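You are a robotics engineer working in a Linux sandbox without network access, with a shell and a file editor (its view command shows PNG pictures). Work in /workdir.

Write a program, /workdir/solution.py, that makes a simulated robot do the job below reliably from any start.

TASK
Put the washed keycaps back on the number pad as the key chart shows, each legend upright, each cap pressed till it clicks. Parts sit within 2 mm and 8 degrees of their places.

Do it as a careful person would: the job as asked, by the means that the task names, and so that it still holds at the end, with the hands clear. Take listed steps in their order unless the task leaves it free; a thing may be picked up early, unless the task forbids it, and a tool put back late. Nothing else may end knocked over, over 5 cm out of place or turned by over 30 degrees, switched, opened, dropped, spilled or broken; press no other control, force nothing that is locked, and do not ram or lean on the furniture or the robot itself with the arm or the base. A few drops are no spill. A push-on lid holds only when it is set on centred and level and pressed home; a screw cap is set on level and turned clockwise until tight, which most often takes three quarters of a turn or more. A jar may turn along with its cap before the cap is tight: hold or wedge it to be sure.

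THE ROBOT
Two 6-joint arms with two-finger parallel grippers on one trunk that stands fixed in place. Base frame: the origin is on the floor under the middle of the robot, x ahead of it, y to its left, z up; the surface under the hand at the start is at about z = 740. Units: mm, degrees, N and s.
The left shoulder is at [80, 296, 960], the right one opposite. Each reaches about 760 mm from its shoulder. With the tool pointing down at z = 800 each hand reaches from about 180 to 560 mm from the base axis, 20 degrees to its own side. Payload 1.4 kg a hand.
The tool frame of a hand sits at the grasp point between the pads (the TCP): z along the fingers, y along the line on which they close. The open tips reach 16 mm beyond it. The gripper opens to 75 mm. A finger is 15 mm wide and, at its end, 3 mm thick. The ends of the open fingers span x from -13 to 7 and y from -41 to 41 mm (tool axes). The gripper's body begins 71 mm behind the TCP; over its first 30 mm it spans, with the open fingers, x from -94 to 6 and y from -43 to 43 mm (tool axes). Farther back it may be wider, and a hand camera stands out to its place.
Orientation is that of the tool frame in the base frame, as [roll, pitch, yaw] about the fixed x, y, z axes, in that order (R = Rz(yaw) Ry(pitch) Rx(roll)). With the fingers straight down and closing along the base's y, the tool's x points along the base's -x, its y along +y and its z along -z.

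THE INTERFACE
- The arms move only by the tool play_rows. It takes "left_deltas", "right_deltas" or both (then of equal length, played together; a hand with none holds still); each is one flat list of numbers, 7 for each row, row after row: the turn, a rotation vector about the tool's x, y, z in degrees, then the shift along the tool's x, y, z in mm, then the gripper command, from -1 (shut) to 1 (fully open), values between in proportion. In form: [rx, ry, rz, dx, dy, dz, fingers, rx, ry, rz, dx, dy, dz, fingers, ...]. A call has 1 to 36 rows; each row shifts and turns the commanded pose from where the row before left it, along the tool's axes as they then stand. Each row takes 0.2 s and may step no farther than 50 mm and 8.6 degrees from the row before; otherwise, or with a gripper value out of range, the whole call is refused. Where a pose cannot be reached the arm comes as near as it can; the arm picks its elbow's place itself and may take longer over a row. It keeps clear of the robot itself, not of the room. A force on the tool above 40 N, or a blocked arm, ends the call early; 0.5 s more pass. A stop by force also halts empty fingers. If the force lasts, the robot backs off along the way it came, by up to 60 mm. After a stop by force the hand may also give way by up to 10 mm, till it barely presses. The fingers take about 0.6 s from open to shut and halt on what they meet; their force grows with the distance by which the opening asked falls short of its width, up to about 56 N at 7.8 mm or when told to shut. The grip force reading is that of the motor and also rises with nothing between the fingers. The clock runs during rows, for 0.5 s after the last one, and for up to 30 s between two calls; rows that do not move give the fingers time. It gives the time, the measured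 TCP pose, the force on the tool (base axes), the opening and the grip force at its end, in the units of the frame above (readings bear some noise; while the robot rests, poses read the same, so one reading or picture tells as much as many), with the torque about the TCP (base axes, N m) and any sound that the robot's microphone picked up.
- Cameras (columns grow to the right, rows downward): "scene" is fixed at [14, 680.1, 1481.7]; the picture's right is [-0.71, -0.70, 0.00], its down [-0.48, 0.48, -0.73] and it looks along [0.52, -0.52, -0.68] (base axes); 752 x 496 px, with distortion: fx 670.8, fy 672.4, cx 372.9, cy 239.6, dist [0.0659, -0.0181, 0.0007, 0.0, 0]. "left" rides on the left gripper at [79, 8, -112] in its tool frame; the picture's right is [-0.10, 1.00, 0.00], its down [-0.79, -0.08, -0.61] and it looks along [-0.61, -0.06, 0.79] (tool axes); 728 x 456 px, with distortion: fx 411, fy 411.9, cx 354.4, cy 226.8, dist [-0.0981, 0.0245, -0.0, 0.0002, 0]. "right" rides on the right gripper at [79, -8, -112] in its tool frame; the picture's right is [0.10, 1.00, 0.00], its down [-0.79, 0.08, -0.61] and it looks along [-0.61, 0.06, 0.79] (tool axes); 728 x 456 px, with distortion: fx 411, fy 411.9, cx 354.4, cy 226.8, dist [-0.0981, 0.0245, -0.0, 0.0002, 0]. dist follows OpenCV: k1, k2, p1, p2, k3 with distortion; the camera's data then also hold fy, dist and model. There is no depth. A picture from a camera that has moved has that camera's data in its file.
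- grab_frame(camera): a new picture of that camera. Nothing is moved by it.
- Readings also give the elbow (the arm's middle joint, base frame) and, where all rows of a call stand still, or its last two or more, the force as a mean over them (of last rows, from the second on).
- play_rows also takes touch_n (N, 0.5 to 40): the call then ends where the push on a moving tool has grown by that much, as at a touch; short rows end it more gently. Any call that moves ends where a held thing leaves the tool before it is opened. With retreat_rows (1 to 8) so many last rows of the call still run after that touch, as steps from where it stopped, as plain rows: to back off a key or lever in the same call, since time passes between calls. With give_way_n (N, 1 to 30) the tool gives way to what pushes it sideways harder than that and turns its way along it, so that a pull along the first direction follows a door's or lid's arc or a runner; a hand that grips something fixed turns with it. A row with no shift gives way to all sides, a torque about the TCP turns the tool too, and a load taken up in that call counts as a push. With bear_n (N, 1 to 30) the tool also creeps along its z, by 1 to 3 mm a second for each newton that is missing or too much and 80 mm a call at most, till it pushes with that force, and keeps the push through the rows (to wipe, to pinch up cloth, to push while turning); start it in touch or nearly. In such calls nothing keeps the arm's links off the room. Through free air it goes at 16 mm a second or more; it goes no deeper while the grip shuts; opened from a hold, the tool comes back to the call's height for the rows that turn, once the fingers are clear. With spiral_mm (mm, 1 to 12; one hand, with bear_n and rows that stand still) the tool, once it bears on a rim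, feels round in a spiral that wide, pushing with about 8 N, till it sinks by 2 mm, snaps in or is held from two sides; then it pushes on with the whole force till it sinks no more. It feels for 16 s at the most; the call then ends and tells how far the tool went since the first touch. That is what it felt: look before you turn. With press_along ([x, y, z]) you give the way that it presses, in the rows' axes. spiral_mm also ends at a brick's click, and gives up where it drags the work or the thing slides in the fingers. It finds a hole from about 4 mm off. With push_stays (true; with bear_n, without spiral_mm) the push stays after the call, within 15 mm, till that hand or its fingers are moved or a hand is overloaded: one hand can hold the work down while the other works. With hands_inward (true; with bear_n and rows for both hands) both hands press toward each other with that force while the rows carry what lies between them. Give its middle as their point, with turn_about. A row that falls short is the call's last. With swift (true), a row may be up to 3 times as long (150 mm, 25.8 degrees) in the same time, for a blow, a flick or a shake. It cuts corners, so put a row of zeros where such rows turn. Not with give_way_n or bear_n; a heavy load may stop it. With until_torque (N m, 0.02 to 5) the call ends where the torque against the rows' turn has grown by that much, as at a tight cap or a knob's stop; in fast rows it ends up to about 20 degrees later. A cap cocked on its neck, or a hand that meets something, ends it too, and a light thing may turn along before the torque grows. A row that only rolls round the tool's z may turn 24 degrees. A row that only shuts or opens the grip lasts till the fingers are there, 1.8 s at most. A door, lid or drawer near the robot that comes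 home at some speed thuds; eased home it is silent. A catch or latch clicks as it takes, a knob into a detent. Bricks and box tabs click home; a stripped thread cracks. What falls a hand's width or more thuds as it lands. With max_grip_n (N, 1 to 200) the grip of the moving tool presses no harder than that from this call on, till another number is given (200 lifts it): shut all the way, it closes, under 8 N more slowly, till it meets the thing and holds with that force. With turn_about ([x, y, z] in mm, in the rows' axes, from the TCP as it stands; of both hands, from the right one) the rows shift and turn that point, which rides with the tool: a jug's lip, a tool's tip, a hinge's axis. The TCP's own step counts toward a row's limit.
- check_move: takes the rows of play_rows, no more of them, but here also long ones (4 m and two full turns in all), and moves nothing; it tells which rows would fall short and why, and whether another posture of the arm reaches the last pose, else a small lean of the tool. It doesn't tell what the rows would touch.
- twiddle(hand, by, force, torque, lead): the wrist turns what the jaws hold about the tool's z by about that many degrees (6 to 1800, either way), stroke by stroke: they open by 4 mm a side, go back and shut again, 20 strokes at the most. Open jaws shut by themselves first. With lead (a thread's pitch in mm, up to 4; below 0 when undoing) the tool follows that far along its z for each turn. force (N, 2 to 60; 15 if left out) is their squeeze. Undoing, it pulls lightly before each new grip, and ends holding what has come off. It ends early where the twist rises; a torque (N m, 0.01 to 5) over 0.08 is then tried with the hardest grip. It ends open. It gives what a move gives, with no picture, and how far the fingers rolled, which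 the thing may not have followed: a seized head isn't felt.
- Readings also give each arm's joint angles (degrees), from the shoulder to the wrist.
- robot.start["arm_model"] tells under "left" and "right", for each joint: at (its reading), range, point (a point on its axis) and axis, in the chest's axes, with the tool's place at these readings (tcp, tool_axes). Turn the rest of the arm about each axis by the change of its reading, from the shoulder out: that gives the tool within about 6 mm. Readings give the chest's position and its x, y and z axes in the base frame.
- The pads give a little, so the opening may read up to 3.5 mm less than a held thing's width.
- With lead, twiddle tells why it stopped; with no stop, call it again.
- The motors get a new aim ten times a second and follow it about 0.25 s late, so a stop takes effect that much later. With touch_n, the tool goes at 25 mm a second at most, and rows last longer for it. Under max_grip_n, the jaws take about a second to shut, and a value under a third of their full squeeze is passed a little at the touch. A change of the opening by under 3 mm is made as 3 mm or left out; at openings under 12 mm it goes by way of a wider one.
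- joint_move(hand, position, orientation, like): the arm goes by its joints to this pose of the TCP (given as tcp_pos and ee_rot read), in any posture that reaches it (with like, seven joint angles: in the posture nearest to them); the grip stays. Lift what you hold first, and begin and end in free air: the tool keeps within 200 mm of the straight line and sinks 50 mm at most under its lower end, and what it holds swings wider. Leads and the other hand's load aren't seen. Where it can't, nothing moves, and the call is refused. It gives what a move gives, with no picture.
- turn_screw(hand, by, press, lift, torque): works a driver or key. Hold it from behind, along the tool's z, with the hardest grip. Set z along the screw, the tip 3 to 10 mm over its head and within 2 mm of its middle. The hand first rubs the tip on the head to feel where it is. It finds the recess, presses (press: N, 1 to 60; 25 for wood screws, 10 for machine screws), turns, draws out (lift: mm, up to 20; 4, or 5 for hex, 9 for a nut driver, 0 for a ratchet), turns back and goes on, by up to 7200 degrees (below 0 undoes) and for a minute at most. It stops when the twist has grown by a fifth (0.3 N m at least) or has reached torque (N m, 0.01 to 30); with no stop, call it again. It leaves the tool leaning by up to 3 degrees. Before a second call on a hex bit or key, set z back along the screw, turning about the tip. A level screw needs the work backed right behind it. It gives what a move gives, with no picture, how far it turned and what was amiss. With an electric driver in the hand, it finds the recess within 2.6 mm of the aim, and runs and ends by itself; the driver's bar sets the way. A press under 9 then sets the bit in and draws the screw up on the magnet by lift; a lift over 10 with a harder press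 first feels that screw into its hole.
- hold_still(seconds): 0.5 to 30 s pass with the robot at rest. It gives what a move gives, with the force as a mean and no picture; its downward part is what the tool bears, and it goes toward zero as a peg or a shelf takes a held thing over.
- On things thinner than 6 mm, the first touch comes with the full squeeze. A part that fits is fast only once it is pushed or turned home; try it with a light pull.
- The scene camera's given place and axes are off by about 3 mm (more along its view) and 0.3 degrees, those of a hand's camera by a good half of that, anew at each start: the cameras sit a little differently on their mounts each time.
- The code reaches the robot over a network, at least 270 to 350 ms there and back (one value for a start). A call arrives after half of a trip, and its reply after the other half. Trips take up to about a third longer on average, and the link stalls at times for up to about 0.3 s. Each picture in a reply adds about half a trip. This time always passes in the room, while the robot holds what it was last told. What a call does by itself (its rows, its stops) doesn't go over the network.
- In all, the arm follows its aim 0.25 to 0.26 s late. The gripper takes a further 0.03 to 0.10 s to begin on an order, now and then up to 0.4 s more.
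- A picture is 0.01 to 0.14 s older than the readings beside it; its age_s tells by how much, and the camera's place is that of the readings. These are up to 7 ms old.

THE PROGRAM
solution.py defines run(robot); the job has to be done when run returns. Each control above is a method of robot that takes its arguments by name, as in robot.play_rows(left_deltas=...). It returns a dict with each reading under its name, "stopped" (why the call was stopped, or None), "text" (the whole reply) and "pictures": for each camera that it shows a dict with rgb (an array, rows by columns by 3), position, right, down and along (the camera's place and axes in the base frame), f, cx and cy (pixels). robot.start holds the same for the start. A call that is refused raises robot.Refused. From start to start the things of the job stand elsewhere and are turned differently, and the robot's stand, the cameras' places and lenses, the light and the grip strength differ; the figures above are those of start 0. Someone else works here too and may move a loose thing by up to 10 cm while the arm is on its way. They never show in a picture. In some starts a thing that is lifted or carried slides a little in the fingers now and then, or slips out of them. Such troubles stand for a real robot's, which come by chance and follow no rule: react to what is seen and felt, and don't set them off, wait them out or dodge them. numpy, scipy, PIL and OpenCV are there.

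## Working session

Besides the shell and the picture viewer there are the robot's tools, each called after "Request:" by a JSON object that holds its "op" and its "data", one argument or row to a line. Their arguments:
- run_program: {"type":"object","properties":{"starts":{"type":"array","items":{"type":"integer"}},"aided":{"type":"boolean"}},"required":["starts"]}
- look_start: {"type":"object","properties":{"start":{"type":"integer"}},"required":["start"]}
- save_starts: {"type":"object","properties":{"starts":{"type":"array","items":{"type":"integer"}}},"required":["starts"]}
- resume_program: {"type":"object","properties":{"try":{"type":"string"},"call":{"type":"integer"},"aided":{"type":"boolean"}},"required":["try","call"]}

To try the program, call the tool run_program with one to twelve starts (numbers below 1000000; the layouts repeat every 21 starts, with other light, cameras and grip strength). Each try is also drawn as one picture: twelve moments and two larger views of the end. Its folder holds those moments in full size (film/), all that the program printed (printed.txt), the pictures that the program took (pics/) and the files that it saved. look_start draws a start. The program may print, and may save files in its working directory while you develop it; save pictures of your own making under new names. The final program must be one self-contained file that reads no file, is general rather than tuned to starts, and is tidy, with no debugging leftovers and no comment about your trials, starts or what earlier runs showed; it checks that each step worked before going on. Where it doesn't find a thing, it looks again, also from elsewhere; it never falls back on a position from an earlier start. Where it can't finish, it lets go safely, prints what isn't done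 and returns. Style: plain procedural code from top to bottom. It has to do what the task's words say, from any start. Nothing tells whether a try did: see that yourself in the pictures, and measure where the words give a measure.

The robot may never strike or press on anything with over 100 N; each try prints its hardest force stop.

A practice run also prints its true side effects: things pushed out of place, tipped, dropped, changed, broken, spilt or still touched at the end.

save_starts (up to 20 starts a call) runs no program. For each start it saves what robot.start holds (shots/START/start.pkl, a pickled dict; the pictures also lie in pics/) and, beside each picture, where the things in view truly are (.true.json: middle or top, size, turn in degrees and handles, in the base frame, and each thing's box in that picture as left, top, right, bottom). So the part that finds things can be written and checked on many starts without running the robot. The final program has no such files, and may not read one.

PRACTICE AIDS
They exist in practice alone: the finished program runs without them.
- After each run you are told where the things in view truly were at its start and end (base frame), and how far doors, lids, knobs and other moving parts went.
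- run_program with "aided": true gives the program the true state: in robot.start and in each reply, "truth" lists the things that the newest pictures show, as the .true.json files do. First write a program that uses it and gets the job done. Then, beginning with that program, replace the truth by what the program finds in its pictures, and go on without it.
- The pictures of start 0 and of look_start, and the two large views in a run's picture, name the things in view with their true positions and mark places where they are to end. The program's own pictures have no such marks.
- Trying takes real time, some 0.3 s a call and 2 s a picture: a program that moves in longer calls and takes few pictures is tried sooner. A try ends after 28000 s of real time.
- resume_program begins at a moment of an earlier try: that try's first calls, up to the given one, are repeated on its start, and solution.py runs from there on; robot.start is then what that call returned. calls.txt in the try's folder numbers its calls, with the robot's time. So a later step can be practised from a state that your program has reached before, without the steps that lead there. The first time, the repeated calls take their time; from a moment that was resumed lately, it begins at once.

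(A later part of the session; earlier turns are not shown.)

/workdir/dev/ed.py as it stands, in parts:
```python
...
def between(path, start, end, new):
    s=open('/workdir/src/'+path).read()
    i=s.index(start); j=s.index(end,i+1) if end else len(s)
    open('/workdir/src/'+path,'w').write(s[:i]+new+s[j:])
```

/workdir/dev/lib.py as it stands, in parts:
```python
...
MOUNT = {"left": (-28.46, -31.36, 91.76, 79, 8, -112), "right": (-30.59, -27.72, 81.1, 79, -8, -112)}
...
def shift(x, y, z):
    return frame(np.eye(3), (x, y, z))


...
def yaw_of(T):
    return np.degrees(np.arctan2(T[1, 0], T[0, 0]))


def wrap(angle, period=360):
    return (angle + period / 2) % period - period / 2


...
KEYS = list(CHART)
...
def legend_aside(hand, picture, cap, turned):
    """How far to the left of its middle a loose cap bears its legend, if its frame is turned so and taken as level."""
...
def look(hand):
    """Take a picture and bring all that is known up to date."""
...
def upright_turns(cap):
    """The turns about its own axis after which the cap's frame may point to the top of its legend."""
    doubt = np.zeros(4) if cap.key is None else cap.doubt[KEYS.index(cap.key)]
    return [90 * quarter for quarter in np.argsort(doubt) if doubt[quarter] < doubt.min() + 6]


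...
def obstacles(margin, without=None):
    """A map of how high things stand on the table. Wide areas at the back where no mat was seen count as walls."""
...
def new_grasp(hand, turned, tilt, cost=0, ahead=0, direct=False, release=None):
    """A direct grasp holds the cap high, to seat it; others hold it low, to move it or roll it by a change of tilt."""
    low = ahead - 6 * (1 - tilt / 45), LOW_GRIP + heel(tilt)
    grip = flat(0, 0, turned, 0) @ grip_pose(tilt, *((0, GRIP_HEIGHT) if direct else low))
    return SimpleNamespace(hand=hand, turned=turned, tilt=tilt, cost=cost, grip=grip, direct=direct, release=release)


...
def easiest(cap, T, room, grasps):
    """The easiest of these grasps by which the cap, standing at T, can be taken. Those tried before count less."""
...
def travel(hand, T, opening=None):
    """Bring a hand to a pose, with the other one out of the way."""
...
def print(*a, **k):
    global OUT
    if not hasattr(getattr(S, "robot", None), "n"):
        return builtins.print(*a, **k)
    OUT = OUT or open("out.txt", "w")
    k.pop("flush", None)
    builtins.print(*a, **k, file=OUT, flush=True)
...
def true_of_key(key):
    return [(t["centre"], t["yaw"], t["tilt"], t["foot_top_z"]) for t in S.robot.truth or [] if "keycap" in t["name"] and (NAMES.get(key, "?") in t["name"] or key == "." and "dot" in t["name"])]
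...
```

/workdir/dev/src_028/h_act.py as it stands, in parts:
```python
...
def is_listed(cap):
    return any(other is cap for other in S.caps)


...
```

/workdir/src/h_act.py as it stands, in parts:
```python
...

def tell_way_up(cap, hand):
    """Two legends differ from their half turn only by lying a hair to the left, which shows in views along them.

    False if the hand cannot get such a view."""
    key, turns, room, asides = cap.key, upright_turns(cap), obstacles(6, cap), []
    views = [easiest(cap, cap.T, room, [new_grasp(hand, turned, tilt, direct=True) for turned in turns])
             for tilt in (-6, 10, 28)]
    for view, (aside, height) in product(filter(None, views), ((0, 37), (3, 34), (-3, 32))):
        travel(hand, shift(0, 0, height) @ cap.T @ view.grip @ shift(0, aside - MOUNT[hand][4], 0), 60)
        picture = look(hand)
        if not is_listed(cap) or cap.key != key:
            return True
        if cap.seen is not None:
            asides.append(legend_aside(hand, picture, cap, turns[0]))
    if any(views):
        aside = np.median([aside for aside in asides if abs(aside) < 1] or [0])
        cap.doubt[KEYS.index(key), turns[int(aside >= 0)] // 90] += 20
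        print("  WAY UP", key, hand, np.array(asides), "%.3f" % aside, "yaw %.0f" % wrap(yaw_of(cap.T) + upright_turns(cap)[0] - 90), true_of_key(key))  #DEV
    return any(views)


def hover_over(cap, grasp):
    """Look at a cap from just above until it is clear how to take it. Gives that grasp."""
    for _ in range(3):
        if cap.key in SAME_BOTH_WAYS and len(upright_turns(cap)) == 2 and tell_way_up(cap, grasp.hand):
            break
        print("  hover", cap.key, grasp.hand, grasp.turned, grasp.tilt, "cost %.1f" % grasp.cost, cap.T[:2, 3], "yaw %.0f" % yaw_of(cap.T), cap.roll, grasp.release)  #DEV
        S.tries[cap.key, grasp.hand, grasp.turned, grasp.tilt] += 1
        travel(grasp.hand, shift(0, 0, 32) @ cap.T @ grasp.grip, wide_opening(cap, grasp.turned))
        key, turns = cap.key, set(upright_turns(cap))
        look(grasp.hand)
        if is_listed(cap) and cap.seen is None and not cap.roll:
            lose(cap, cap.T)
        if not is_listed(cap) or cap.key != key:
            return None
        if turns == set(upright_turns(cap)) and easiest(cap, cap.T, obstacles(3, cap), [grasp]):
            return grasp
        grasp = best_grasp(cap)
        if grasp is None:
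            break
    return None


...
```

Request:
{"op": "run_program", "data": {
  "starts": [14,15,16,17,18,19,20,47,48,49,52,56],
  "aided": true
}}

```text
start 14: the program ran to its end; ended at 185 s after 77 calls; force stops 0; side effects: none; picture: runs/058_start14/film.png
truly, at the start (base frame, mm): num lock keycap middle [507.0, 236.0, 746.0], turned 80.0 degrees; slash keycap middle [650.0, 358.0, 746.0], turned 82.0 degrees; star keycap middle [381.0, 191.0, 746.0], turned 101.0 degrees; minus keycap middle [481.0, -131.0, 746.0], turned -155.0 degrees; digit seven keycap middle [620.0, 140.0, 746.0], turned 172.0 degrees; digit eight keycap middle [334.0, 277.0, 746.0], turned -40.0 degrees; digit nine keycap middle [458.0, 239.0, 746.0], turned -103.0 degrees; plus keycap middle [568.0, 4.0, 746.0], turned 65.0 degrees; digit four keycap middle [327.0, 121.0, 746.0], turned 64.0 degrees; digit five keycap middle [428.0, 149.0, 746.0], turned -66.0 degrees; digit six keycap middle [517.0, 444.0, 746.0], turned 75.0 degrees; digit one keycap middle [722.0, 426.0, 746.0], turned -17.0 degrees; digit two keycap middle [632.0, 90.0, 746.0], turned 139.0 degrees; digit three keycap middle [364.0, 236.0, 746.0], turned -17.0 degrees; enter keycap middle [517.0, 318.0, 746.0], turned 65.0 degrees; digit zero keycap middle [466.0, 54.0, 746.0], turned 132.0 degrees
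truly, at the end (base frame, mm): num lock keycap middle [507.0, 236.0, 746.0], turned 80.0 degrees; star keycap middle [381.0, 191.0, 746.0], turned 101.0 degrees; minus keycap middle [481.0, -131.0, 746.0], turned -155.0 degrees; digit seven keycap middle [620.0, 140.0, 746.0], turned 172.0 degrees; digit eight keycap middle [334.0, 277.0, 746.0], turned -40.0 degrees; digit nine keycap middle [458.0, 239.0, 746.0], turned -103.0 degrees; plus keycap middle [568.0, 4.0, 746.0], turned 65.0 degrees; digit four keycap middle [327.0, 121.0, 746.0], turned 64.0 degrees; digit five keycap middle [428.0, 149.0, 746.0], turned -66.0 degrees; digit six keycap middle [517.0, 444.0, 746.0], turned 75.0 degrees; digit one keycap middle [722.0, 426.0, 746.0], turned -17.0 degrees; digit two keycap middle [632.0, 90.0, 746.0], turned 139.0 degrees; digit three keycap middle [364.0, 236.0, 746.0], turned -17.0 degrees; enter keycap middle [517.0, 318.0, 746.0], turned 65.0 degrees; digit zero keycap middle [466.0, 54.0, 746.0], turned 132.0 degrees; decimal point keycap middle [569.0, -162.0, 746.0], turned -24.0 degrees
truly, parts that move: plus switch stem slides from 0 (shut) to 3 (open) mm: -0 at the start, -0 to -0 on the way, -0 at the end; enter switch stem slides from 0 (shut) to 3 (open) mm: -0 at the start, -0 to -0 on the way, -0 at the end; minus switch stem slides from 0 (shut) to 3 (open) mm: -0 at the start, -0 to -0 on the way, -0 at the end; digit zero switch stem slides from 0 (shut) to 3 (open) mm: -0 at the start, -0 to -0 on the way, -0 at the end; decimal point switch stem slides from 0 (shut) to 3 (open) mm: -0 at the start, -0 to -0 on the way, -0 at the end; digit one switch stem slides from 0 (shut) to 3 (open) mm: -0 at the start, -0 to -0 on the way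, -0 at the end; digit four switch stem slides from 0 (shut) to 3 (open) mm: -0 at the start, -0 to -0 on the way, -0 at the end; digit seven switch stem slides from 0 (shut) to 3 (open) mm: -0 at the start, -0 to -0 on the way, -0 at the end
END [('/', 1, -1), ('0', 1, 1)]

start 15: the program ran to its end; ended at 94 s after 32 calls; force stops 0; side effects: none; picture: runs/058_start15/film.png
truly, at the start (base frame, mm): num lock keycap middle [300.0, 334.0, 746.0], turned -111.0 degrees; slash keycap middle [783.0, 333.0, 746.0], turned 94.0 degrees; star keycap middle [550.0, 269.0, 746.0], turned 32.0 degrees; minus keycap middle [467.0, -102.0, 746.0], turned 19.0 degrees; digit seven keycap middle [464.0, 270.0, 746.0], turned 61.0 degrees; digit eight keycap middle [678.0, 372.0, 746.0], turned -9.0 degrees; digit nine keycap middle [463.0, -44.0, 746.0], turned -16.0 degrees; plus keycap middle [300.0, 27.0, 746.0], turned 12.0 degrees; digit four keycap middle [378.0, 255.0, 746.0], turned -68.0 degrees; digit five keycap middle [367.0, 91.0, 746.0], turned 26.0 degrees; digit six keycap middle [359.0, 305.0, 746.0], turned 163.0 degrees; digit one keycap middle [423.0, -35.0, 746.0], turned 58.0 degrees; digit two keycap middle [337.0, 154.0, 746.0], turned -27.0 degrees; digit three keycap middle [520.0, -42.0, 746.0], turned 122.0 degrees; enter keycap middle [512.0, 462.0, 746.0], turned 159.0 degrees; digit zero keycap middle [586.0, -36.0, 746.0], turned -71.0 degrees
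truly, at the end (base frame, mm): num lock keycap middle [300.0, 334.0, 746.0], turned -111.0 degrees; star keycap middle [550.0, 269.0, 746.0], turned 32.0 degrees; minus keycap middle [467.0, -102.0, 746.0], turned 19.0 degrees; digit seven keycap middle [464.0, 270.0, 746.0], turned 61.0 degrees; digit eight keycap middle [678.0, 372.0, 746.0], turned -9.0 degrees; digit nine keycap middle [463.0, -44.0, 746.0], turned -16.0 degrees; plus keycap middle [300.0, 27.0, 746.0], turned 12.0 degrees; digit four keycap middle [378.0, 255.0, 746.0], turned -68.0 degrees; digit five keycap middle [367.0, 91.0, 746.0], turned 26.0 degrees; digit six keycap middle [359.0, 305.0, 746.0], turned 163.0 degrees; digit one keycap middle [423.0, -35.0, 746.0], turned 58.0 degrees; digit two keycap middle [337.0, 154.0, 746.0], turned -27.0 degrees; digit three keycap middle [520.0, -42.0, 746.0], turned 122.0 degrees; enter keycap middle [512.0, 462.0, 746.0], turned 159.0 degrees; digit zero keycap middle [586.0, -36.0, 746.0], turned -71.0 degrees; decimal point keycap middle [563.0, -109.0, 746.0], turned -100.0 degrees
END [('0', 1, -1)]

start 16: the program ran to its end; ended at 133 s after 58 calls; force stops 0; side effects: none; picture: runs/058_start16/film.png
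truly, at the start (base frame, mm): num lock keycap middle [502.0, -71.0, 746.0], turned 91.0 degrees; slash keycap middle [362.0, 180.0, 746.0], turned 129.0 degrees; star keycap middle [429.0, -62.0, 746.0], turned 57.0 degrees; minus keycap middle [541.0, -44.0, 746.0], turned 50.0 degrees; digit seven keycap middle [380.0, -209.0, 746.0], turned 153.0 degrees; digit eight keycap middle [344.0, 265.0, 746.0], turned 103.0 degrees; digit nine keycap middle [611.0, 172.0, 746.0], turned 19.0 degrees; plus keycap middle [428.0, 6.0, 746.0], turned 165.0 degrees; digit four keycap middle [536.0, 227.0, 746.0], turned -98.0 degrees; digit five keycap middle [547.0, 147.0, 746.0], turned -45.0 degrees; digit six keycap middle [480.0, 197.0, 746.0], turned 151.0 degrees; digit one keycap middle [381.0, 83.0, 746.0], turned 98.0 degrees; digit two keycap middle [455.0, -201.0, 746.0], turned -110.0 degrees; digit three keycap middle [357.0, -73.0, 746.0], turned -70.0 degrees; enter keycap middle [541.0, 299.0, 746.0], turned -34.0 degrees; digit zero keycap middle [548.0, -130.0, 746.0], turned -150.0 degrees
truly, at the end (base frame, mm): num lock keycap middle [502.0, -71.0, 746.0], turned 91.0 degrees; slash keycap middle [362.0, 180.0, 746.0], turned 129.0 degrees; star keycap middle [429.0, -62.0, 746.0], turned 57.0 degrees; minus keycap middle [541.0, -44.0, 746.0], turned 50.0 degrees; digit seven keycap middle [380.0, -209.0, 746.0], turned 153.0 degrees; digit eight keycap middle [344.0, 265.0, 746.0], turned 103.0 degrees; digit nine keycap middle [611.0, 172.0, 746.0], turned 19.0 degrees; plus keycap middle [428.0, 6.0, 746.0], turned 165.0 degrees; digit four keycap middle [536.0, 227.0, 746.0], turned -98.0 degrees; digit five keycap middle [547.0, 147.0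, 746.0], turned -45.0 degrees; digit six keycap middle [480.0, 197.0, 746.0], turned 151.0 degrees; digit one keycap middle [381.0, 83.0, 746.0], turned 98.0 degrees; digit two keycap middle [455.0, -201.0, 746.0], turned -110.0 degrees; digit three keycap middle [357.0, -73.0, 746.0], turned -70.0 degrees; enter keycap middle [541.0, 299.0, 746.0], turned -34.0 degrees; digit zero keycap middle [548.0, -130.0, 746.0], turned -150.0 degrees
truly, parts that move: plus switch stem slides from 0 (shut) to 3 (open) mm: -0 at the start, -0 to -0 on the way, -0 at the end; enter switch stem slides from 0 (shut) to 3 (open) mm: -0 at the start, -0 to -0 on the way, -0 at the end; decimal point switch stem slides from 0 (shut) to 3 (open) mm: -0 at the start, -0 to -0 on the way, -0 at the end; digit zero switch stem slides from 0 (shut) to 3 (open) mm: -0 at the start, -0 to -0 on the way, -0 at the end; digit one switch stem slides from 0 (shut) to 3 (open) mm: -0 at the start, -0 to -0 on the way, -0 at the end
END [('/', 1, 0), ('0', 1, 0)]

start 17: the program ran to its end; ended at 183 s after 74 calls; force stops 0; side effects: none; picture: runs/058_start17/film.png
truly, at the start (base frame, mm): num lock keycap middle [523.0, 144.0, 746.0], turned -7.0 degrees; slash keycap middle [276.0, 277.0, 746.0], turned 104.0 degrees; star keycap middle [580.0, 272.0, 746.0], turned 21.0 degrees; minus keycap middle [589.0, 195.0, 746.0], turned 77.0 degrees; digit seven keycap middle [511.0, -24.0, 746.0], turned 18.0 degrees; digit eight keycap middle [398.0, -8.0, 746.0], turned 153.0 degrees; digit nine keycap middle [607.0, -53.0, 746.0], turned 39.0 degrees; plus keycap middle [535.0, -249.0, 746.0], turned 89.0 degrees; digit four keycap middle [486.0, 359.0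, 746.0], turned 108.0 degrees; digit five keycap middle [380.0, 42.0, 746.0], turned 103.0 degrees; digit six keycap middle [722.0, 267.0, 746.0], turned 171.0 degrees; digit one keycap middle [378.0, 270.0, 746.0], turned 52.0 degrees; digit two keycap middle [522.0, 186.0, 746.0], turned 15.0 degrees; digit three keycap middle [333.0, 44.0, 746.0], turned 153.0 degrees; enter keycap middle [477.0, -107.0, 746.0], turned -23.0 degrees; digit zero keycap middle [558.0, -295.0, 746.0], turned -87.0 degrees
truly, at the end (base frame, mm): num lock keycap middle [523.0, 144.0, 746.0], turned -7.0 degrees; slash keycap middle [276.0, 277.0, 746.0], turned 104.0 degrees; star keycap middle [580.0, 272.0, 746.0], turned 21.0 degrees; minus keycap middle [589.0, 195.0, 746.0], turned 77.0 degrees; digit nine keycap middle [607.0, -53.0, 746.0], turned 39.0 degrees; plus keycap middle [535.0, -249.0, 746.0], turned 89.0 degrees; digit four keycap middle [486.0, 359.0, 746.0], turned 108.0 degrees; digit six keycap middle [722.0, 267.0, 746.0], turned 171.0 degrees; digit one keycap middle [378.0, 270.0, 746.0], turned 52.0 degrees; digit two keycap middle [522.0, 186.0, 746.0], turned 15.0 degrees; enter keycap middle [477.0, -107.0, 746.0], turned -23.0 degrees; digit zero keycap middle [558.0, -295.0, 746.0], turned -87.0 degrees; decimal point keycap middle [486.0, 204.0, 746.0], turned -4.0 degrees; minus switch stem middle [561.0, 21.0, 765.0], slid to -0.0 (shut 0.0, open 3.0); plus switch stem middle [533.0, 21.0, 765.0], slid to -0.0 (shut 0.0, open 3.0); star switch stem middle [561.0, 40.0, 765.0], slid to -0.0 (shut 0.0, open 3.0)
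truly, parts that move: minus switch stem slides from 0 (shut) to 3 (open) mm: -0 at the start, -0 to -0 on the way, -0 at the end; plus switch stem slides from 0 (shut) to 3 (open) mm: -0 at the start, -0 to -0 on the way, -0 at the end; star switch stem slides from 0 (shut) to 3 (open) mm: -0 at the start, -0 to -0 on the way, -0 at the end
END [('/', 1, -1), ('0', 1, -1)]

start 18: the program ran to its end; ended at 94 s after 34 calls; force stops 0; side effects: none; picture: runs/058_start18/film.png
truly, at the start (base frame, mm): num lock keycap middle [440.0, 252.0, 746.0], turned -136.0 degrees; slash keycap middle [707.0, 246.0, 746.0], turned -123.0 degrees; star keycap middle [453.0, 212.0, 746.0], turned 51.0 degrees; minus keycap middle [593.0, -137.0, 746.0], turned 5.0 degrees; digit seven keycap middle [523.0, -129.0, 746.0], turned -116.0 degrees; digit eight keycap middle [494.0, 192.0, 746.0], turned -83.0 degrees; digit nine keycap middle [509.0, -46.0, 746.0], turned -42.0 degrees; plus keycap middle [418.0, -160.0, 746.0], turned 124.0 degrees; digit four keycap middle [398.0, 78.0, 746.0], turned 25.0 degrees; digit five keycap middle [623.0, -173.0, 746.0], turned -85.0 degrees; digit six keycap middle [458.0, -27.0, 746.0], turned -60.0 degrees; digit one keycap middle [520.0, 358.0, 746.0], turned 108.0 degrees; digit two keycap middle [318.0, -9.0, 746.0], turned -148.0 degrees; digit three keycap middle [371.0, 37.0, 746.0], turned -159.0 degrees; enter keycap middle [595.0, 198.0, 746.0], turned -70.0 degrees; digit zero keycap middle [548.0, -68.0, 746.0], turned -97.0 degrees
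truly, at the end (base frame, mm): num lock keycap middle [440.0, 252.0, 746.0], turned -136.0 degrees; slash keycap middle [707.0, 246.0, 746.0], turned -123.0 degrees; star keycap middle [453.0, 212.0, 746.0], turned 51.0 degrees; minus keycap middle [593.0, -137.0, 746.0], turned 5.0 degrees; digit seven keycap middle [523.0, -129.0, 746.0], turned -116.0 degrees; digit eight keycap middle [494.0, 192.0, 746.0], turned -83.0 degrees; digit nine keycap middle [509.0, -46.0, 746.0], turned -42.0 degrees; plus keycap middle [418.0, -160.0, 746.0], turned 124.0 degrees; digit four keycap middle [398.0, 78.0, 746.0], turned 25.0 degrees; digit five keycap middle [623.0, -173.0, 746.0], turned -85.0 degrees; digit six keycap middle [458.0, -27.0, 746.0], turned -60.0 degrees; digit two keycap middle [318.0, -9.0, 746.0], turned -148.0 degrees; digit three keycap middle [371.0, 37.0, 746.0], turned -159.0 degrees; enter keycap middle [595.0, 198.0, 746.0], turned -70.0 degrees; digit zero keycap middle [548.0, -68.0, 746.0], turned -97.0 degrees; decimal point keycap middle [265.0, -102.0, 746.0], turned 125.0 degrees
END [('/', 2, -179), ('0', 1, 0)]

start 19: the program ran to its end; ended at 182 s after 74 calls; force stops 0; side effects: none; picture: runs/058_start19/film.png
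truly, at the start (base frame, mm): num lock keycap middle [505.0, 260.0, 746.0], turned 28.0 degrees; slash keycap middle [450.0, 213.0, 746.0], turned 149.0 degrees; star keycap middle [614.0, 141.0, 746.0], turned 132.0 degrees; minus keycap middle [578.0, -29.0, 746.0], turned -143.0 degrees; digit seven keycap middle [498.0, -187.0, 746.0], turned 162.0 degrees; digit eight keycap middle [446.0, 270.0, 746.0], turned 24.0 degrees; digit nine keycap middle [587.0, -244.0, 746.0], turned -170.0 degrees; plus keycap middle [324.0, 61.0, 746.0], turned 13.0 degrees; digit four keycap middle [620.0, 218.0, 746.0], turned -67.0 degrees; digit five keycap middle [337.0, -60.0, 746.0], turned -52.0 degrees; digit six keycap middle [634.0, 54.0, 746.0], turned 106.0 degrees; digit one keycap middle [533.0, 314.0, 746.0], turned -167.0 degrees; digit two keycap middle [414.0, -1.0, 746.0], turned -143.0 degrees; digit three keycap middle [393.0, 117.0, 746.0], turned 175.0 degrees; enter keycap middle [479.0, -137.0, 746.0], turned 42.0 degrees; digit zero keycap middle [488.0, -52.0, 746.0], turned -52.0 degrees
truly, at the end (base frame, mm): num lock keycap middle [505.0, 260.0, 746.0], turned 28.0 degrees; slash keycap middle [450.0, 213.0, 746.0], turned 149.0 degrees; star keycap middle [614.0, 141.0, 746.0], turned 132.0 degrees; minus keycap middle [578.0, -29.0, 746.0], turned -143.0 degrees; digit eight keycap middle [446.0, 270.0, 746.0], turned 24.0 degrees; plus keycap middle [324.0, 61.0, 746.0], turned 13.0 degrees; digit four keycap middle [620.0, 218.0, 746.0], turned -67.0 degrees; digit five keycap middle [337.0, -60.0, 746.0], turned -52.0 degrees; digit six keycap middle [634.0, 54.0, 746.0], turned 106.0 degrees; digit one keycap middle [533.0, 314.0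, 746.0], turned -167.0 degrees; digit two keycap middle [414.0, -1.0, 746.0], turned -143.0 degrees; digit three keycap middle [393.0, 117.0, 746.0], turned 175.0 degrees; enter keycap middle [479.0, -137.0, 746.0], turned 42.0 degrees; digit zero keycap middle [488.0, -52.0, 746.0], turned -52.0 degrees; decimal point keycap middle [366.0, 169.0, 746.0], turned -79.0 degrees; plus switch stem middle [533.0, 21.0, 765.0], slid to -0.0 (shut 0.0, open 3.0)
truly, parts that move: plus switch stem slides from 0 (shut) to 3 (open) mm: -0 at the start, -0 to -0 on the way, -0 at the end
END [('/', 1, 0), ('0', 1, -2)]

start 20: the program ran to its end; ended at 185 s after 76 calls; force stops 0; side effects: none; picture: runs/058_start20/film.png
truly, at the start (base frame, mm): num lock keycap middle [569.0, 309.0, 746.0], turned 82.0 degrees; slash keycap middle [428.0, 230.0, 746.0], turned -136.0 degrees; star keycap middle [429.0, 55.0, 746.0], turned 151.0 degrees; minus keycap middle [589.0, -223.0, 746.0], turned 175.0 degrees; digit seven keycap middle [500.0, -119.0, 746.0], turned 79.0 degrees; digit eight keycap middle [362.0, 259.0, 746.0], turned 7.0 degrees; digit nine keycap middle [634.0, -103.0, 746.0], turned -123.0 degrees; plus keycap middle [575.0, -18.0, 746.0], turned -174.0 degrees; digit four keycap middle [624.0, 174.0, 746.0], turned -150.0 degrees; digit five keycap middle [358.0, 132.0, 746.0], turned 43.0 degrees; digit six keycap middle [508.0, 450.0, 746.0], turned -62.0 degrees; digit one keycap middle [715.0, 401.0, 746.0], turned -150.0 degrees; digit two keycap middle [621.0, 98.0, 746.0], turned -176.0 degrees; digit three keycap middle [412.0, 133.0, 746.0], turned 43.0 degrees; enter keycap middle [342.0, 20.0, 746.0], turned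 80.0 degrees; digit zero keycap middle [564.0, -87.0, 746.0], turned -76.0 degrees
truly, at the end (base frame, mm): num lock keycap middle [569.0, 309.0, 746.0], turned 82.0 degrees; slash keycap middle [428.0, 230.0, 746.0], turned -136.0 degrees; star keycap middle [429.0, 55.0, 746.0], turned 151.0 degrees; minus keycap middle [589.0, -223.0, 746.0], turned 175.0 degrees; digit eight keycap middle [362.0, 259.0, 746.0], turned 7.0 degrees; digit nine keycap middle [634.0, -103.0, 746.0], turned -123.0 degrees; plus keycap middle [575.0, -18.0, 746.0], turned -174.0 degrees; digit four keycap middle [624.0, 174.0, 746.0], turned -150.0 degrees; digit five keycap middle [358.0, 132.0, 746.0], turned 43.0 degrees; digit six keycap middle [508.0, 450.0, 746.0], turned -62.0 degrees; digit one keycap middle [715.0, 401.0, 746.0], turned -150.0 degrees; digit two keycap middle [621.0, 98.0, 746.0], turned -176.0 degrees; digit three keycap middle [412.0, 133.0, 746.0], turned 43.0 degrees; enter keycap middle [342.0, 20.0, 746.0], turned 80.0 degrees; digit zero keycap middle [564.0, -87.0, 746.0], turned -76.0 degrees; decimal point keycap middle [480.0, 189.0, 746.0], turned 1.0 degrees
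truly, parts that move: plus switch stem slides from 0 (shut) to 3 (open) mm: -0 at the start, -0 to -0 on the way, -0 at the end; enter switch stem slides from 0 (shut) to 3 (open) mm: -0 at the start, -0 to -0 on the way, -0 at the end; digit three switch stem slides from 0 (shut) to 3 (open) mm: -0 at the start, -0 to -0 on the way, -0 at the end; digit seven switch stem slides from 0 (shut) to 3 (open) mm: -0 at the start, -0 to -0 on the way, -0 at the end; minus switch stem slides from 0 (shut) to 3 (open) mm: -0 at the start, -0 to -0 on the way, -0 at the end
END [('/', 1, 0), ('0', 1, -1)]

start 47: the program ran to its end; ended at 108 s after 41 calls; force stops 0; side effects: none; picture: runs/058_start47/film.png
truly, at the start (base frame, mm): num lock keycap middle [584.0, 174.0, 746.0], turned 19.0 degrees; slash keycap middle [514.0, 139.0, 746.0], turned 59.0 degrees; star keycap middle [312.0, 193.0, 746.0], turned 50.0 degrees; minus keycap middle [422.0, 153.0, 746.0], turned 9.0 degrees; digit seven keycap middle [492.0, -179.0, 746.0], turned -24.0 degrees; digit eight keycap middle [456.0, -49.0, 746.0], turned -100.0 degrees; digit nine keycap middle [291.0, 90.0, 746.0], turned -49.0 degrees; plus keycap middle [519.0, -232.0, 746.0], turned -72.0 degrees; digit four keycap middle [409.0, 30.0, 746.0], turned 26.0 degrees; digit five keycap middle [600.0, -146.0, 746.0], turned -112.0 degrees; digit six keycap middle [604.0, 329.0, 746.0], turned -138.0 degrees; digit one keycap middle [343.0, 18.0, 746.0], turned 139.0 degrees; digit two keycap middle [548.0, 236.0, 746.0], turned 85.0 degrees; digit three keycap middle [417.0, -73.0, 746.0], turned 93.0 degrees; enter keycap middle [574.0, 412.0, 746.0], turned -123.0 degrees;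 digit zero keycap middle [608.0, -61.0, 746.0], turned 61.0 degrees
truly, at the end (base frame, mm): num lock keycap middle [584.0, 174.0, 746.0], turned 19.0 degrees; slash keycap middle [514.0, 139.0, 746.0], turned 59.0 degrees; star keycap middle [312.0, 193.0, 746.0], turned 50.0 degrees; minus keycap middle [422.0, 153.0, 746.0], turned 9.0 degrees; digit seven keycap middle [492.0, -179.0, 746.0], turned -24.0 degrees; digit eight keycap middle [456.0, -49.0, 746.0], turned -100.0 degrees; digit nine keycap middle [291.0, 90.0, 746.0], turned -49.0 degrees; plus keycap middle [519.0, -232.0, 746.0], turned -72.0 degrees; digit four keycap middle [409.0, 30.0, 746.0], turned 26.0 degrees; digit five keycap middle [600.0, -146.0, 746.0], turned -112.0 degrees; digit six keycap middle [604.0, 329.0, 746.0], turned -138.0 degrees; digit one keycap middle [343.0, 18.0, 746.0], turned 139.0 degrees; digit two keycap middle [548.0, 236.0, 746.0], turned 85.0 degrees; enter keycap middle [574.0, 412.0, 746.0], turned -123.0 degrees; digit zero keycap middle [608.0, -61.0, 746.0], turned 61.0 degrees; decimal point keycap middle [557.0, -71.0, 746.0], turned -116.0 degrees
END [('/', 1, 0), ('0', 2, 0)]

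start 48: the program ran to its end; ended at 76 s after 29 calls; force stops 0; side effects: none; picture: runs/058_start48/film.png
truly, at the start (base frame, mm): num lock keycap middle [541.0, 316.0, 746.0], turned 179.0 degrees; slash keycap middle [593.0, 336.0, 746.0], turned -170.0 degrees; star keycap middle [351.0, 299.0, 746.0], turned -167.0 degrees; minus keycap middle [404.0, 18.0, 746.0], turned 98.0 degrees; digit seven keycap middle [590.0, -125.0, 746.0], turned 124.0 degrees; digit eight keycap middle [474.0, 73.0, 746.0], turned -91.0 degrees; digit nine keycap middle [368.0, 244.0, 746.0], turned 56.0 degrees; plus keycap middle [491.0, -146.0, 746.0], turned 133.0 degrees; digit four keycap middle [401.0, 100.0, 746.0], turned 151.0 degrees; digit five keycap middle [502.0, -45.0, 746.0], turned -121.0 degrees; digit six keycap middle [625.0, 62.0, 746.0], turned -61.0 degrees; digit one keycap middle [611.0, -14.0, 746.0], turned -50.0 degrees; digit two keycap middle [420.0, 316.0, 746.0], turned 18.0 degrees; digit three keycap middle [421.0, 204.0, 746.0], turned 99.0 degrees; enter keycap middle [500.0, 492.0, 746.0], turned 50.0 degrees; digit zero keycap middle [552.0, 27.0, 746.0], turned -13.0 degrees
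truly, at the end (base frame, mm): star keycap middle [351.0, 299.0, 746.0], turned -167.0 degrees; minus keycap middle [404.0, 18.0, 746.0], turned 98.0 degrees; digit seven keycap middle [590.0, -125.0, 746.0], turned 124.0 degrees; digit nine keycap middle [368.0, 244.0, 746.0], turned 56.0 degrees; plus keycap middle [491.0, -146.0, 746.0], turned 133.0 degrees; digit four keycap middle [401.0, 100.0, 746.0], turned 151.0 degrees; digit five keycap middle [502.0, -45.0, 746.0], turned -121.0 degrees; digit six keycap middle [625.0, 62.0, 746.0], turned -61.0 degrees; digit one keycap middle [611.0, -14.0, 746.0], turned -50.0 degrees; digit two keycap middle [420.0, 316.0, 746.0], turned 18.0 degrees; digit three keycap middle [421.0, 204.0, 746.0], turned 99.0 degrees; enter keycap middle [500.0, 492.0, 746.0], turned 50.0 degrees; digit zero keycap middle [552.0, 27.0, 746.0], turned -13.0 degrees; decimal point keycap middle [540.0, -50.0, 746.0], turned 108.0 degrees; minus switch stem middle [561.0, 121.0, 765.0], slid to -0.0 (shut 0.0, open 3.0); plus switch stem middle [533.0, 121.0, 765.0], slid to -0.0 (shut 0.0, open 3.0)
truly, parts that move: minus switch stem slides from 0 (shut) to 3 (open) mm: -0 at the start, -0 to -0 on the way, -0 at the end; plus switch stem slides from 0 (shut) to 3 (open) mm: -0 at the start, -0 to -0 on the way, -0 at the end
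END [('/', 2, 180), ('0', 2, 0)]

start 49: the program ran to its end; ended at 145 s after 63 calls; force stops 0; side effects: none; picture: runs/058_start49/film.png
truly, at the start (base frame, mm): num lock keycap middle [560.0, 278.0, 746.0], turned 55.0 degrees; slash keycap middle [334.0, 292.0, 746.0], turned 87.0 degrees; star keycap middle [513.0, 258.0, 746.0], turned -87.0 degrees; minus keycap middle [426.0, 108.0, 746.0], turned 17.0 degrees; digit seven keycap middle [744.0, -96.0, 746.0], turned -117.0 degrees; digit eight keycap middle [307.0, 217.0, 746.0], turned 42.0 degrees; digit nine keycap middle [340.0, -41.0, 746.0], turned -179.0 degrees; plus keycap middle [405.0, 158.0, 746.0], turned -102.0 degrees; digit four keycap middle [468.0, 394.0, 746.0], turned -148.0 degrees; digit five keycap middle [594.0, 2.0, 746.0], turned 116.0 degrees; digit six keycap middle [518.0, -19.0, 746.0], turned -138.0 degrees; digit one keycap middle [627.0, 416.0, 746.0], turned 178.0 degrees; digit two keycap middle [509.0, 369.0, 746.0], turned 118.0 degrees; digit three keycap middle [360.0, 77.0, 746.0], turned -176.0 degrees; enter keycap middle [487.0, 48.0, 746.0], turned -85.0 degrees; digit zero keycap middle [400.0, 215.0, 746.0], turned 17.0 degrees
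truly, at the end (base frame, mm): num lock keycap middle [560.0, 278.0, 746.0], turned 55.0 degrees; slash keycap middle [334.0, 292.0, 746.0], turned 87.0 degrees; star keycap middle [513.0, 258.0, 746.0], turned -87.0 degrees; minus keycap middle [426.0, 108.0, 746.0], turned 17.0 degrees; digit seven keycap middle [744.0, -96.0, 746.0], turned -117.0 degrees; digit eight keycap middle [307.0, 217.0, 746.0], turned 42.0 degrees; digit nine keycap middle [340.0, -41.0, 746.0], turned -179.0 degrees; plus keycap middle [405.0, 158.0, 746.0], turned -102.0 degrees; digit five keycap middle [594.0, 2.0, 746.0], turned 116.0 degrees; digit six keycap middle [518.0, -19.0, 746.0], turned -138.0 degrees; digit one keycap middle [627.0, 416.0, 746.0], turned 178.0 degrees; digit three keycap middle [360.0, 77.0, 746.0], turned -176.0 degrees; enter keycap middle [487.0, 48.0, 746.0], turned -85.0 degrees; digit zero keycap middle [455.0, 229.0, 746.0], turned 41.0 degrees; decimal point keycap middle [588.0, -141.0, 746.0], turned -9.0 degrees; digit zero switch stem middle [485.0, 169.0, 765.0], slid to -0.0 (shut 0.0, open 3.0)
truly, parts that move: enter switch stem slides from 0 (shut) to 3 (open) mm: -0 at the start, -0 to -0 on the way, -0 at the end; plus switch stem slides from 0 (shut) to 3 (open) mm: -0 at the start, -0 to -0 on the way, -0 at the end; minus switch stem slides from 0 (shut) to 3 (open) mm: -0 at the start, -0 to -0 on the way, -0 at the end; digit six switch stem slides from 0 (shut) to 3 (open) mm: -0 at the start, -0 to -0 on the way, -0 at the end; decimal point switch stem slides from 0 (shut) to 3 (open) mm: -0 at the start, -0 to -0 on the way, -0 at the end; digit zero switch stem slides from 0 (shut) to 3 (open) mm: -0 at the start, -0 to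 -0 on the way, -0 at the end; digit one switch stem slides from 0 (shut) to 3 (open) mm: -0 at the start, -0 to -0 on the way, -0 at the end; digit four switch stem slides from 0 (shut) to 3 (open) mm: -0 at the start, -0 to -0 on the way, -0 at the end
END [('/', 1, 0), ('0', 1, -1)]

start 52: the program ran to its end; ended at 156 s after 60 calls; force stops 0; side effects: none; picture: runs/058_start52/film.png
truly, at the start (base frame, mm): num lock keycap middle [578.0, 143.0, 746.0], turned 99.0 degrees; slash keycap middle [372.0, 14.0, 746.0], turned 79.0 degrees; star keycap middle [489.0, 326.0, 746.0], turned 57.0 degrees; minus keycap middle [427.0, -74.0, 746.0], turned -89.0 degrees; digit seven keycap middle [389.0, -46.0, 746.0], turned 3.0 degrees; digit eight keycap middle [537.0, 334.0, 746.0], turned 37.0 degrees; digit nine keycap middle [340.0, 196.0, 746.0], turned -98.0 degrees; plus keycap middle [530.0, -57.0, 746.0], turned 51.0 degrees; digit four keycap middle [653.0, 254.0, 746.0], turned 159.0 degrees; digit five keycap middle [526.0, -250.0, 746.0], turned -177.0 degrees; digit six keycap middle [449.0, 167.0, 746.0], turned -23.0 degrees; digit one keycap middle [553.0, 246.0, 746.0], turned -177.0 degrees; digit two keycap middle [319.0, 46.0, 746.0], turned 102.0 degrees; digit three keycap middle [544.0, -168.0, 746.0], turned 80.0 degrees; enter keycap middle [497.0, -124.0, 746.0], turned -56.0 degrees; digit zero keycap middle [382.0, 65.0, 746.0], turned -61.0 degrees
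truly, at the end (base frame, mm): num lock keycap middle [578.0, 143.0, 746.0], turned 99.0 degrees; slash keycap middle [372.0, 14.0, 746.0], turned 79.0 degrees; star keycap middle [489.0, 326.0, 746.0], turned 57.0 degrees; minus keycap middle [427.0, -74.0, 746.0], turned -89.0 degrees; digit seven keycap middle [389.0, -46.0, 746.0], turned 3.0 degrees; digit nine keycap middle [340.0, 196.0, 746.0], turned -98.0 degrees; plus keycap middle [530.0, -57.0, 746.0], turned 51.0 degrees; digit four keycap middle [653.0, 254.0, 746.0], turned 159.0 degrees; digit five keycap middle [526.0, -250.0, 746.0], turned -177.0 degrees; digit six keycap middle [449.0, 167.0, 746.0], turned -23.0 degrees; digit one keycap middle [553.0, 246.0, 746.0], turned -177.0 degrees; digit two keycap middle [319.0, 46.0, 746.0], turned 102.0 degrees; digit three keycap middle [544.0, -168.0, 746.0], turned 80.0 degrees; enter keycap middle [497.0, -124.0, 746.0], turned -56.0 degrees; digit zero keycap middle [382.0, 65.0, 746.0], turned -61.0 degrees; decimal point keycap middle [476.0, -70.0, 746.0], turned 92.0 degrees
END [('/', 1, 0), ('0', 1, -2)]

start 56: the program ran to its end; ended at 174 s after 74 calls; force stops 0; side effects: none; picture: runs/058_start56/film.png
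truly, at the start (base frame, mm): num lock keycap middle [507.0, 236.0, 746.0], turned 80.0 degrees; slash keycap middle [650.0, 358.0, 746.0], turned 82.0 degrees; star keycap middle [381.0, 191.0, 746.0], turned 101.0 degrees; minus keycap middle [481.0, -131.0, 746.0], turned -155.0 degrees; digit seven keycap middle [620.0, 140.0, 746.0], turned 172.0 degrees; digit eight keycap middle [334.0, 277.0, 746.0], turned -40.0 degrees; digit nine keycap middle [458.0, 239.0, 746.0], turned -103.0 degrees; plus keycap middle [568.0, 4.0, 746.0], turned 65.0 degrees; digit four keycap middle [327.0, 121.0, 746.0], turned 64.0 degrees; digit five keycap middle [428.0, 149.0, 746.0], turned -66.0 degrees; digit six keycap middle [517.0, 444.0, 746.0], turned 75.0 degrees; digit one keycap middle [722.0, 426.0, 746.0], turned -17.0 degrees; digit two keycap middle [632.0, 90.0, 746.0], turned 139.0 degrees; digit three keycap middle [364.0, 236.0, 746.0], turned -17.0 degrees; enter keycap middle [517.0, 318.0, 746.0], turned 65.0 degrees; digit zero keycap middle [466.0, 54.0, 746.0], turned 132.0 degrees
truly, at the end (base frame, mm): num lock keycap middle [507.0, 236.0, 746.0], turned 80.0 degrees; slash keycap middle [585.0, 389.0, 746.0], turned 73.0 degrees; star keycap middle [381.0, 191.0, 746.0], turned 101.0 degrees; minus keycap middle [481.0, -131.0, 746.0], turned -155.0 degrees; digit seven keycap middle [620.0, 140.0, 746.0], turned 172.0 degrees; digit nine keycap middle [458.0, 239.0, 746.0], turned -103.0 degrees; plus keycap middle [568.0, 4.0, 746.0], turned 65.0 degrees; digit four keycap middle [327.0, 121.0, 746.0], turned 64.0 degrees; digit five keycap middle [428.0, 149.0, 746.0], turned -66.0 degrees; digit six keycap middle [517.0, 444.0, 746.0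], turned 75.0 degrees; digit one keycap middle [722.0, 426.0, 746.0], turned -17.0 degrees; digit two keycap middle [632.0, 90.0, 746.0], turned 139.0 degrees; enter keycap middle [517.0, 318.0, 746.0], turned 65.0 degrees; digit zero keycap middle [466.0, 54.0, 746.0], turned 132.0 degrees; decimal point keycap middle [569.0, -162.0, 746.0], turned -24.0 degrees; enter switch stem middle [494.0, 121.0, 765.0], slid to -0.0 (shut 0.0, open 3.0)
truly, parts that move: plus switch stem slides from 0 (shut) to 3 (open) mm: -0 at the start, -0 to -0 on the way, -0 at the end; enter switch stem slides from 0 (shut) to 3 (open) mm: -0 at the start, -0 to -0 on the way, -0 at the end; digit seven switch stem slides from 0 (shut) to 3 (open) mm: -0 at the start, -0 to -0 on the way, -0 at the end; num lock switch stem slides from 0 (shut) to 3 (open) mm: -0 at the start, -0 to -0 on the way, -0 at the end; digit one switch stem slides from 0 (shut) to 3 (open) mm: -0 at the start, -0 to -0 on the way, -0 at the end; digit four switch stem slides from 0 (shut) to 3 (open) mm: -0 at the start, -0 to -0 on the way, -0 at the end; digit eight switch stem slides from 0 (shut) to 3 (open) mm: -0 at the start, -0 to -0 on the way, -0 at the end; decimal point switch stem slides from 0 (shut) to 3 (open) mm: -0 at the start, -0 to -0 on the way, -0 at the end
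END [('0', 1, -1)]
```

```bash
cd /workdir; grep -H "WAY UP" runs/058_*/out.txt | sed 's/runs\/058_//; s/\/out.txt://' | cut -c1-200; grep -H "hover" runs/058_start{18,47,48,56,15}/out.txt | cut -c1-170
```

```text
start14  WAY UP / left [-0.07  0.02 -0.2 ] -0.067 yaw 81 [([650.0, 358.0, 746.0], 82.0, 0, [740.0, 752.0])]
start14  WAY UP 0 left [-0.05  0.02 -0.15 -0.17 -0.07 -0.17 -0.08 -0.07 -0.23] -0.083 yaw 133 [([466.0, 54.0, 746.0], 132.0, 0, [740.0, 752.0])]
start15  WAY UP 0 right [0.22 0.23 0.07] 0.217 yaw -72 [([586.0, -36.0, 746.0], -71.0, 0, [740.0, 752.0])]
start16  WAY UP / left [-0.03 -0.02 -0.07 -0.12 -0.08 -0.05 -0.13 -0.12 -0.07] -0.067 yaw 129 [([362.0, 180.0, 746.0], 129.0, 0, [740.0, 752.0])]
start16  WAY UP 0 right [-0.12 -0.12 -0.22 -0.05 -0.13 -0.13 -0.15 -0.28 -0.17] -0.133 yaw -150 [([548.0, -130.0, 746.0], -150.0, 0, [740.0, 752.0])]
start17  WAY UP / left [-0.15 -0.08  0.  ] -0.083 yaw 103 [([276.0, 277.0, 746.0], 104.0, 0, [740.0, 752.0])]
start17  WAY UP 0 right [0.32 0.33 0.25 0.28 0.28 0.12] 0.283 yaw -88 [([558.0, -295.0, 746.0], -87.0, 0, [740.0, 752.0])]
start18  WAY UP 0 right [-0.07 -0.2  -0.1 ] -0.100 yaw -97 [([548.0, -68.0, 746.0], -97.0, 0, [740.0, 752.0])]
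start19  WAY UP / left [-0.03  0.02 -0.08 -0.05  0.02 -0.12 -0.12 -0.02 -0.08] -0.050 yaw 149 [([450.0, 213.0, 746.0], 149.0, 0, [740.0, 752.0])]
start19  WAY UP 0 right [0.17 0.2  0.07 0.22 0.17 0.03] 0.167 yaw -54 [([488.0, -52.0, 746.0], -52.0, 0, [740.0, 752.0])]
start20  WAY UP / left [ 0.02 -0.12 -0.07 -0.18 -0.12 -0.02 -0.03 -0.1  -0.03] -0.067 yaw -136 [([428.0, 230.0, 746.0], -136.0, 0, [740.0, 752.0])]
start20  WAY UP 0 right [0.22 0.22 0.07] 0.217 yaw -77 [([564.0, -87.0, 746.0], -76.0, 0, [740.0, 752.0])]
start47  WAY UP / left [ 0.02  0.07  0.1   0.07 -0.03  0.15] 0.067 yaw 59 [([514.0, 139.0, 746.0], 59.0, 0, [740.0, 752.0])]
start49  WAY UP / left [-0.13 -0.02 -0.1  -0.18 -0.23 -0.2  -0.02 -0.08 -0.13] -0.133 yaw 87 [([334.0, 292.0, 746.0], 87.0, 0, [740.0, 752.0])]
start49  WAY UP 0 left [ 0.07  0.07  0.17  0.1   0.02  0.15  0.1  -0.07  0.12] 0.100 yaw 40 [([455.0, 229.0, 746.0], 41.0, 0, [740.0, 752.0])]
start52  WAY UP / left [ 0.08 -0.02  0.08  0.03  0.08  0.07  0.1   0.03  0.07] 0.067 yaw 79 [([372.0, 14.0, 746.0], 79.0, 0, [740.0, 752.0])]
start52  WAY UP 0 right [0.02 0.12 0.08 0.02 0.15 0.03] 0.058 yaw -63 [([382.0, 65.0, 746.0], -61.0, 0, [740.0, 752.0])]
start56  WAY UP 0 left [-0.15 -0.13 -0.18 -0.17 -0.1  -0.18 -0.13 -0.05 -0.2 ] -0.150 yaw 131 [([466.0, 54.0, 746.0], 132.0, 0, [740.0, 752.0])]
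runs/058_start18/out.txt:  hover / left 270 48 cost 10.5 [711.5  247.46] yaw 59 0 None
runs/058_start47/out.txt:  hover 0 right 270 45 cost 9.6 [609.23 -68.17] yaw 151 0 None
runs/058_start48/out.txt:  hover / left 0 20 cost 4.9 [594.21 336.26] yaw 10 0 None
runs/058_start48/out.txt:  hover 0 left 270 28 cost 5.9 [556.49  27.42] yaw 78 0 None
```

```bash
cd /workdir; python - <<'EOF'
import sys; sys.path.insert(0,'dev')
from ed import *
between('h_act.py','def tell_way_up(cap, hand):','def hover_over(cap, grasp):','''def tell_way_up(cap, hand):
    """Two legends differ from their half turn only by lying a hair to the left, which shows in views along them.

    False if the hand cannot get such a view."""
    key, turns, room, asides = cap.key, upright_turns(cap), obstacles(6, cap), []
    views = [view for tilt in (-6, 10, 28)
             if (view := easiest(cap, cap.T, room, [new_grasp(hand, turned, tilt, direct=True) for turned in turns]))]
    if not views:
        return False
    for i in range(9):
        centred = views[i * len(views) // 9].grip @ shift(0, 3 * (i % 3 - 1) - MOUNT[hand][4], 0)
        travel(hand, shift(0, 0, 40 - i) @ cap.T @ centred, 60)
        picture = look(hand)
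        if not is_listed(cap) or cap.key != key:
            return True
        if cap.seen is not None:
            asides.append(legend_aside(hand, picture, cap, turns[0]))
    is_first = sum(np.clip(aside, -0.25, 0.25) for aside in asides if abs(aside) < 1) >= 0
    cap.doubt[KEYS.index(key), turns[1 if is_first else 0] // 90] += 20
    print("  WAY UP", key, hand, np.array(asides), "%.3f" % np.mean(asides), "yaw %.0f" % wrap(yaw_of(cap.T) + upright_turns(cap)[0] - 90), true_of_key(key))  #DEV
    return True


''')
EOF
bash dev/build.sh dev/r1.py; python -c "import solution"; head -c 1500 runs/056_start47/calls.txt; ls runs/056_start47 | head; grep -il "left the tool\|thud" runs/056_*/calls.txt; cat dev/s3.py | head -40
```

```text
1 1.2 s joint_move
2 4.5 s play_rows
3 5.7 s joint_move
4 10.0 s play_rows
5 10.4 s grab_frame
6 15.2 s play_rows
7 15.5 s grab_frame
8 17.6 s joint_move
9 23.9 s play_rows
10 31.0 s play_rows
11 31.4 s grab_frame
12 36.5 s play_rows
13 36.9 s grab_frame
14 43.3 s play_rows
15 43.8 s grab_frame
16 48.6 s play_rows
17 52.0 s play_rows
18 52.4 s grab_frame
19 56.4 s play_rows
20 56.8 s grab_frame
21 60.5 s play_rows
22 61.0 s grab_frame
23 65.2 s play_rows
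24 65.7 s grab_frame
25 69.8 s play_rows
26 70.2 s grab_frame
27 75.8 s play_rows
28 76.2 s grab_frame
29 79.5 s play_rows
30 79.9 s grab_frame
31 82.8 s play_rows
32 83.2 s grab_frame
33 86.0 s play_rows
34 91.1 s play_rows
35 91.5 s grab_frame
36 95.2 s play_rows
37 96.8 s play_rows
38 98.1 s play_rows
39 100.6 s play_rows
40 106.8 s play_rows
41 107.1 s grab_frame
42 110.2 s play_rows
43 111.9 s play_rows
44 112.3 s grab_frame
45 114.9 s play_rows
46 115.2 s grab_frame
47 118.0 s play_rows
48 122.3 s play_rows
49 122.7 s grab_frame
50 126.0 s play_rows
51 128.8 s play_rows
52 129.2 s grab_frame
53 133.0 s play_rows
54 133.4 s grab_frame
55 136.1 s play_rows
56 138.0 s play_rows
57 139.6 s play_rows
58 142.2 s play_rows
59 145.5 s play_rows
60 145.9 s grab_frame
61 153.6 s play_rows
62 154.0 s grab_frame
63 157.0 s play_rows
64 157.4 s grab_frame
65 160.0 s play_rows
66 160.4 s grab_frame
67 163.2 s play_rows
68 171.2 s play_rows
69 171.6 s grab_frame
70 175.4 s play_rows
71 176.9 s play_rows
72 178.3 s play_rows
73 180.9 scalls.txt
film
film.png
pics
printed.txt
solution.py
import sys,re
def tr(l):
    m=re.search(r'\(\[(.*?)\], (\S+), (\S+),',l); return (m.group(1).replace('.0','').replace(' ','')+'/t'+m.group(3).replace('.0','')) if m else ''
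for d in sys.argv[1:]:
    out=[];ex=0;n=0
    for l in open(d+'/out.txt'):
        m=re.match(r'   #(\d+)',l)
        if m:n=int(m.group(1))
        if l.startswith('EXPLORE'): ex+=float(l.split('worth')[1].split()[0])>=12;continue
        t=None;w=l.split()
        if l.startswith('CAP'): t='\n%s #%d:%s'%(w[1],n,tr(l))
        elif 'hover' in l: t='hv(%s,%s,%s%s)'%(w[2][0],w[3],w[4],'' if w[-2]=='0' else ',r%s>%s'%(w[-2],w[-1]))
        elif 'GRIP h' in l: t='G%s/%s'%(w[2],w[4])
        elif 'at cap' in l: t='a'
        elif 'REFIT' in l: t='R'
        elif 'clicked at' in l: t=None if '14' in l else 'c'+w[-1]
        elif 'PRESSED' in l: t='PRESS'+w[-1][0]
        elif 'set down' in l: t='DOWN'
        elif 'off seat' in l: t='o'
        elif 'NOT SEATED' in l: t='NOT'
        elif 'SEATED' in l: t='OK' if l.count('True')==2 else 'OK?'+''.join(x[0] for x in w if x in ('True','False'))
        elif 'DROPPED' in l: t='DROPPED'
        elif 'MISHAP' in l: t='MISHAP'
        elif 'PINCH' in l: t='PINCH#%d(%s)'%(n,tr(l))
        elif 'RAKE' in l: t='\nRAKE#%d(%s %s)'%(n,w[1],tr(l))
        elif l.startswith('  stray'): t='s'+w[3]
        elif 'closer look' in l: t='cl(%s)'%w[3]
        elif 'no grasp' in l: t='ng(%s)'%w[3]
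        elif 'LOSE' in l: t='lose'
        elif 'SURPRISE' in l: t='!'
        elif 'search' in l: t='search'
        elif 'stopped' in l: t='STOP'
        elif 'out of reach' in l: t='SHORT'
        elif l.startswith(('Not done','Done','END')): t='\n'+l.strip()
        if t:
            if ex: out.append('E%d'%ex);ex=0
            out.append(t)
    s=' '.join(out)
    s=re.sub(r'( \S+)\1{2,}',lambda m:'%s*%d'%(m.group(1),len(m.group(0))//len(m.group(1))),s)
    s=re.sub(r'\n(\S+) \S* hv\(\w,\d+,\d+\)( a| a a)? G\S+ R( o|\*[34])* OK (?=\n|$|\[|\()',r'[\1] ',s+' ');s=re.sub(r'\n(\S+) \S* hv\(\w,\d+,\d+\)( a| a a)? G\S+ R DOWN (?=\n|\[|\()',r'(\1) ',s)
```

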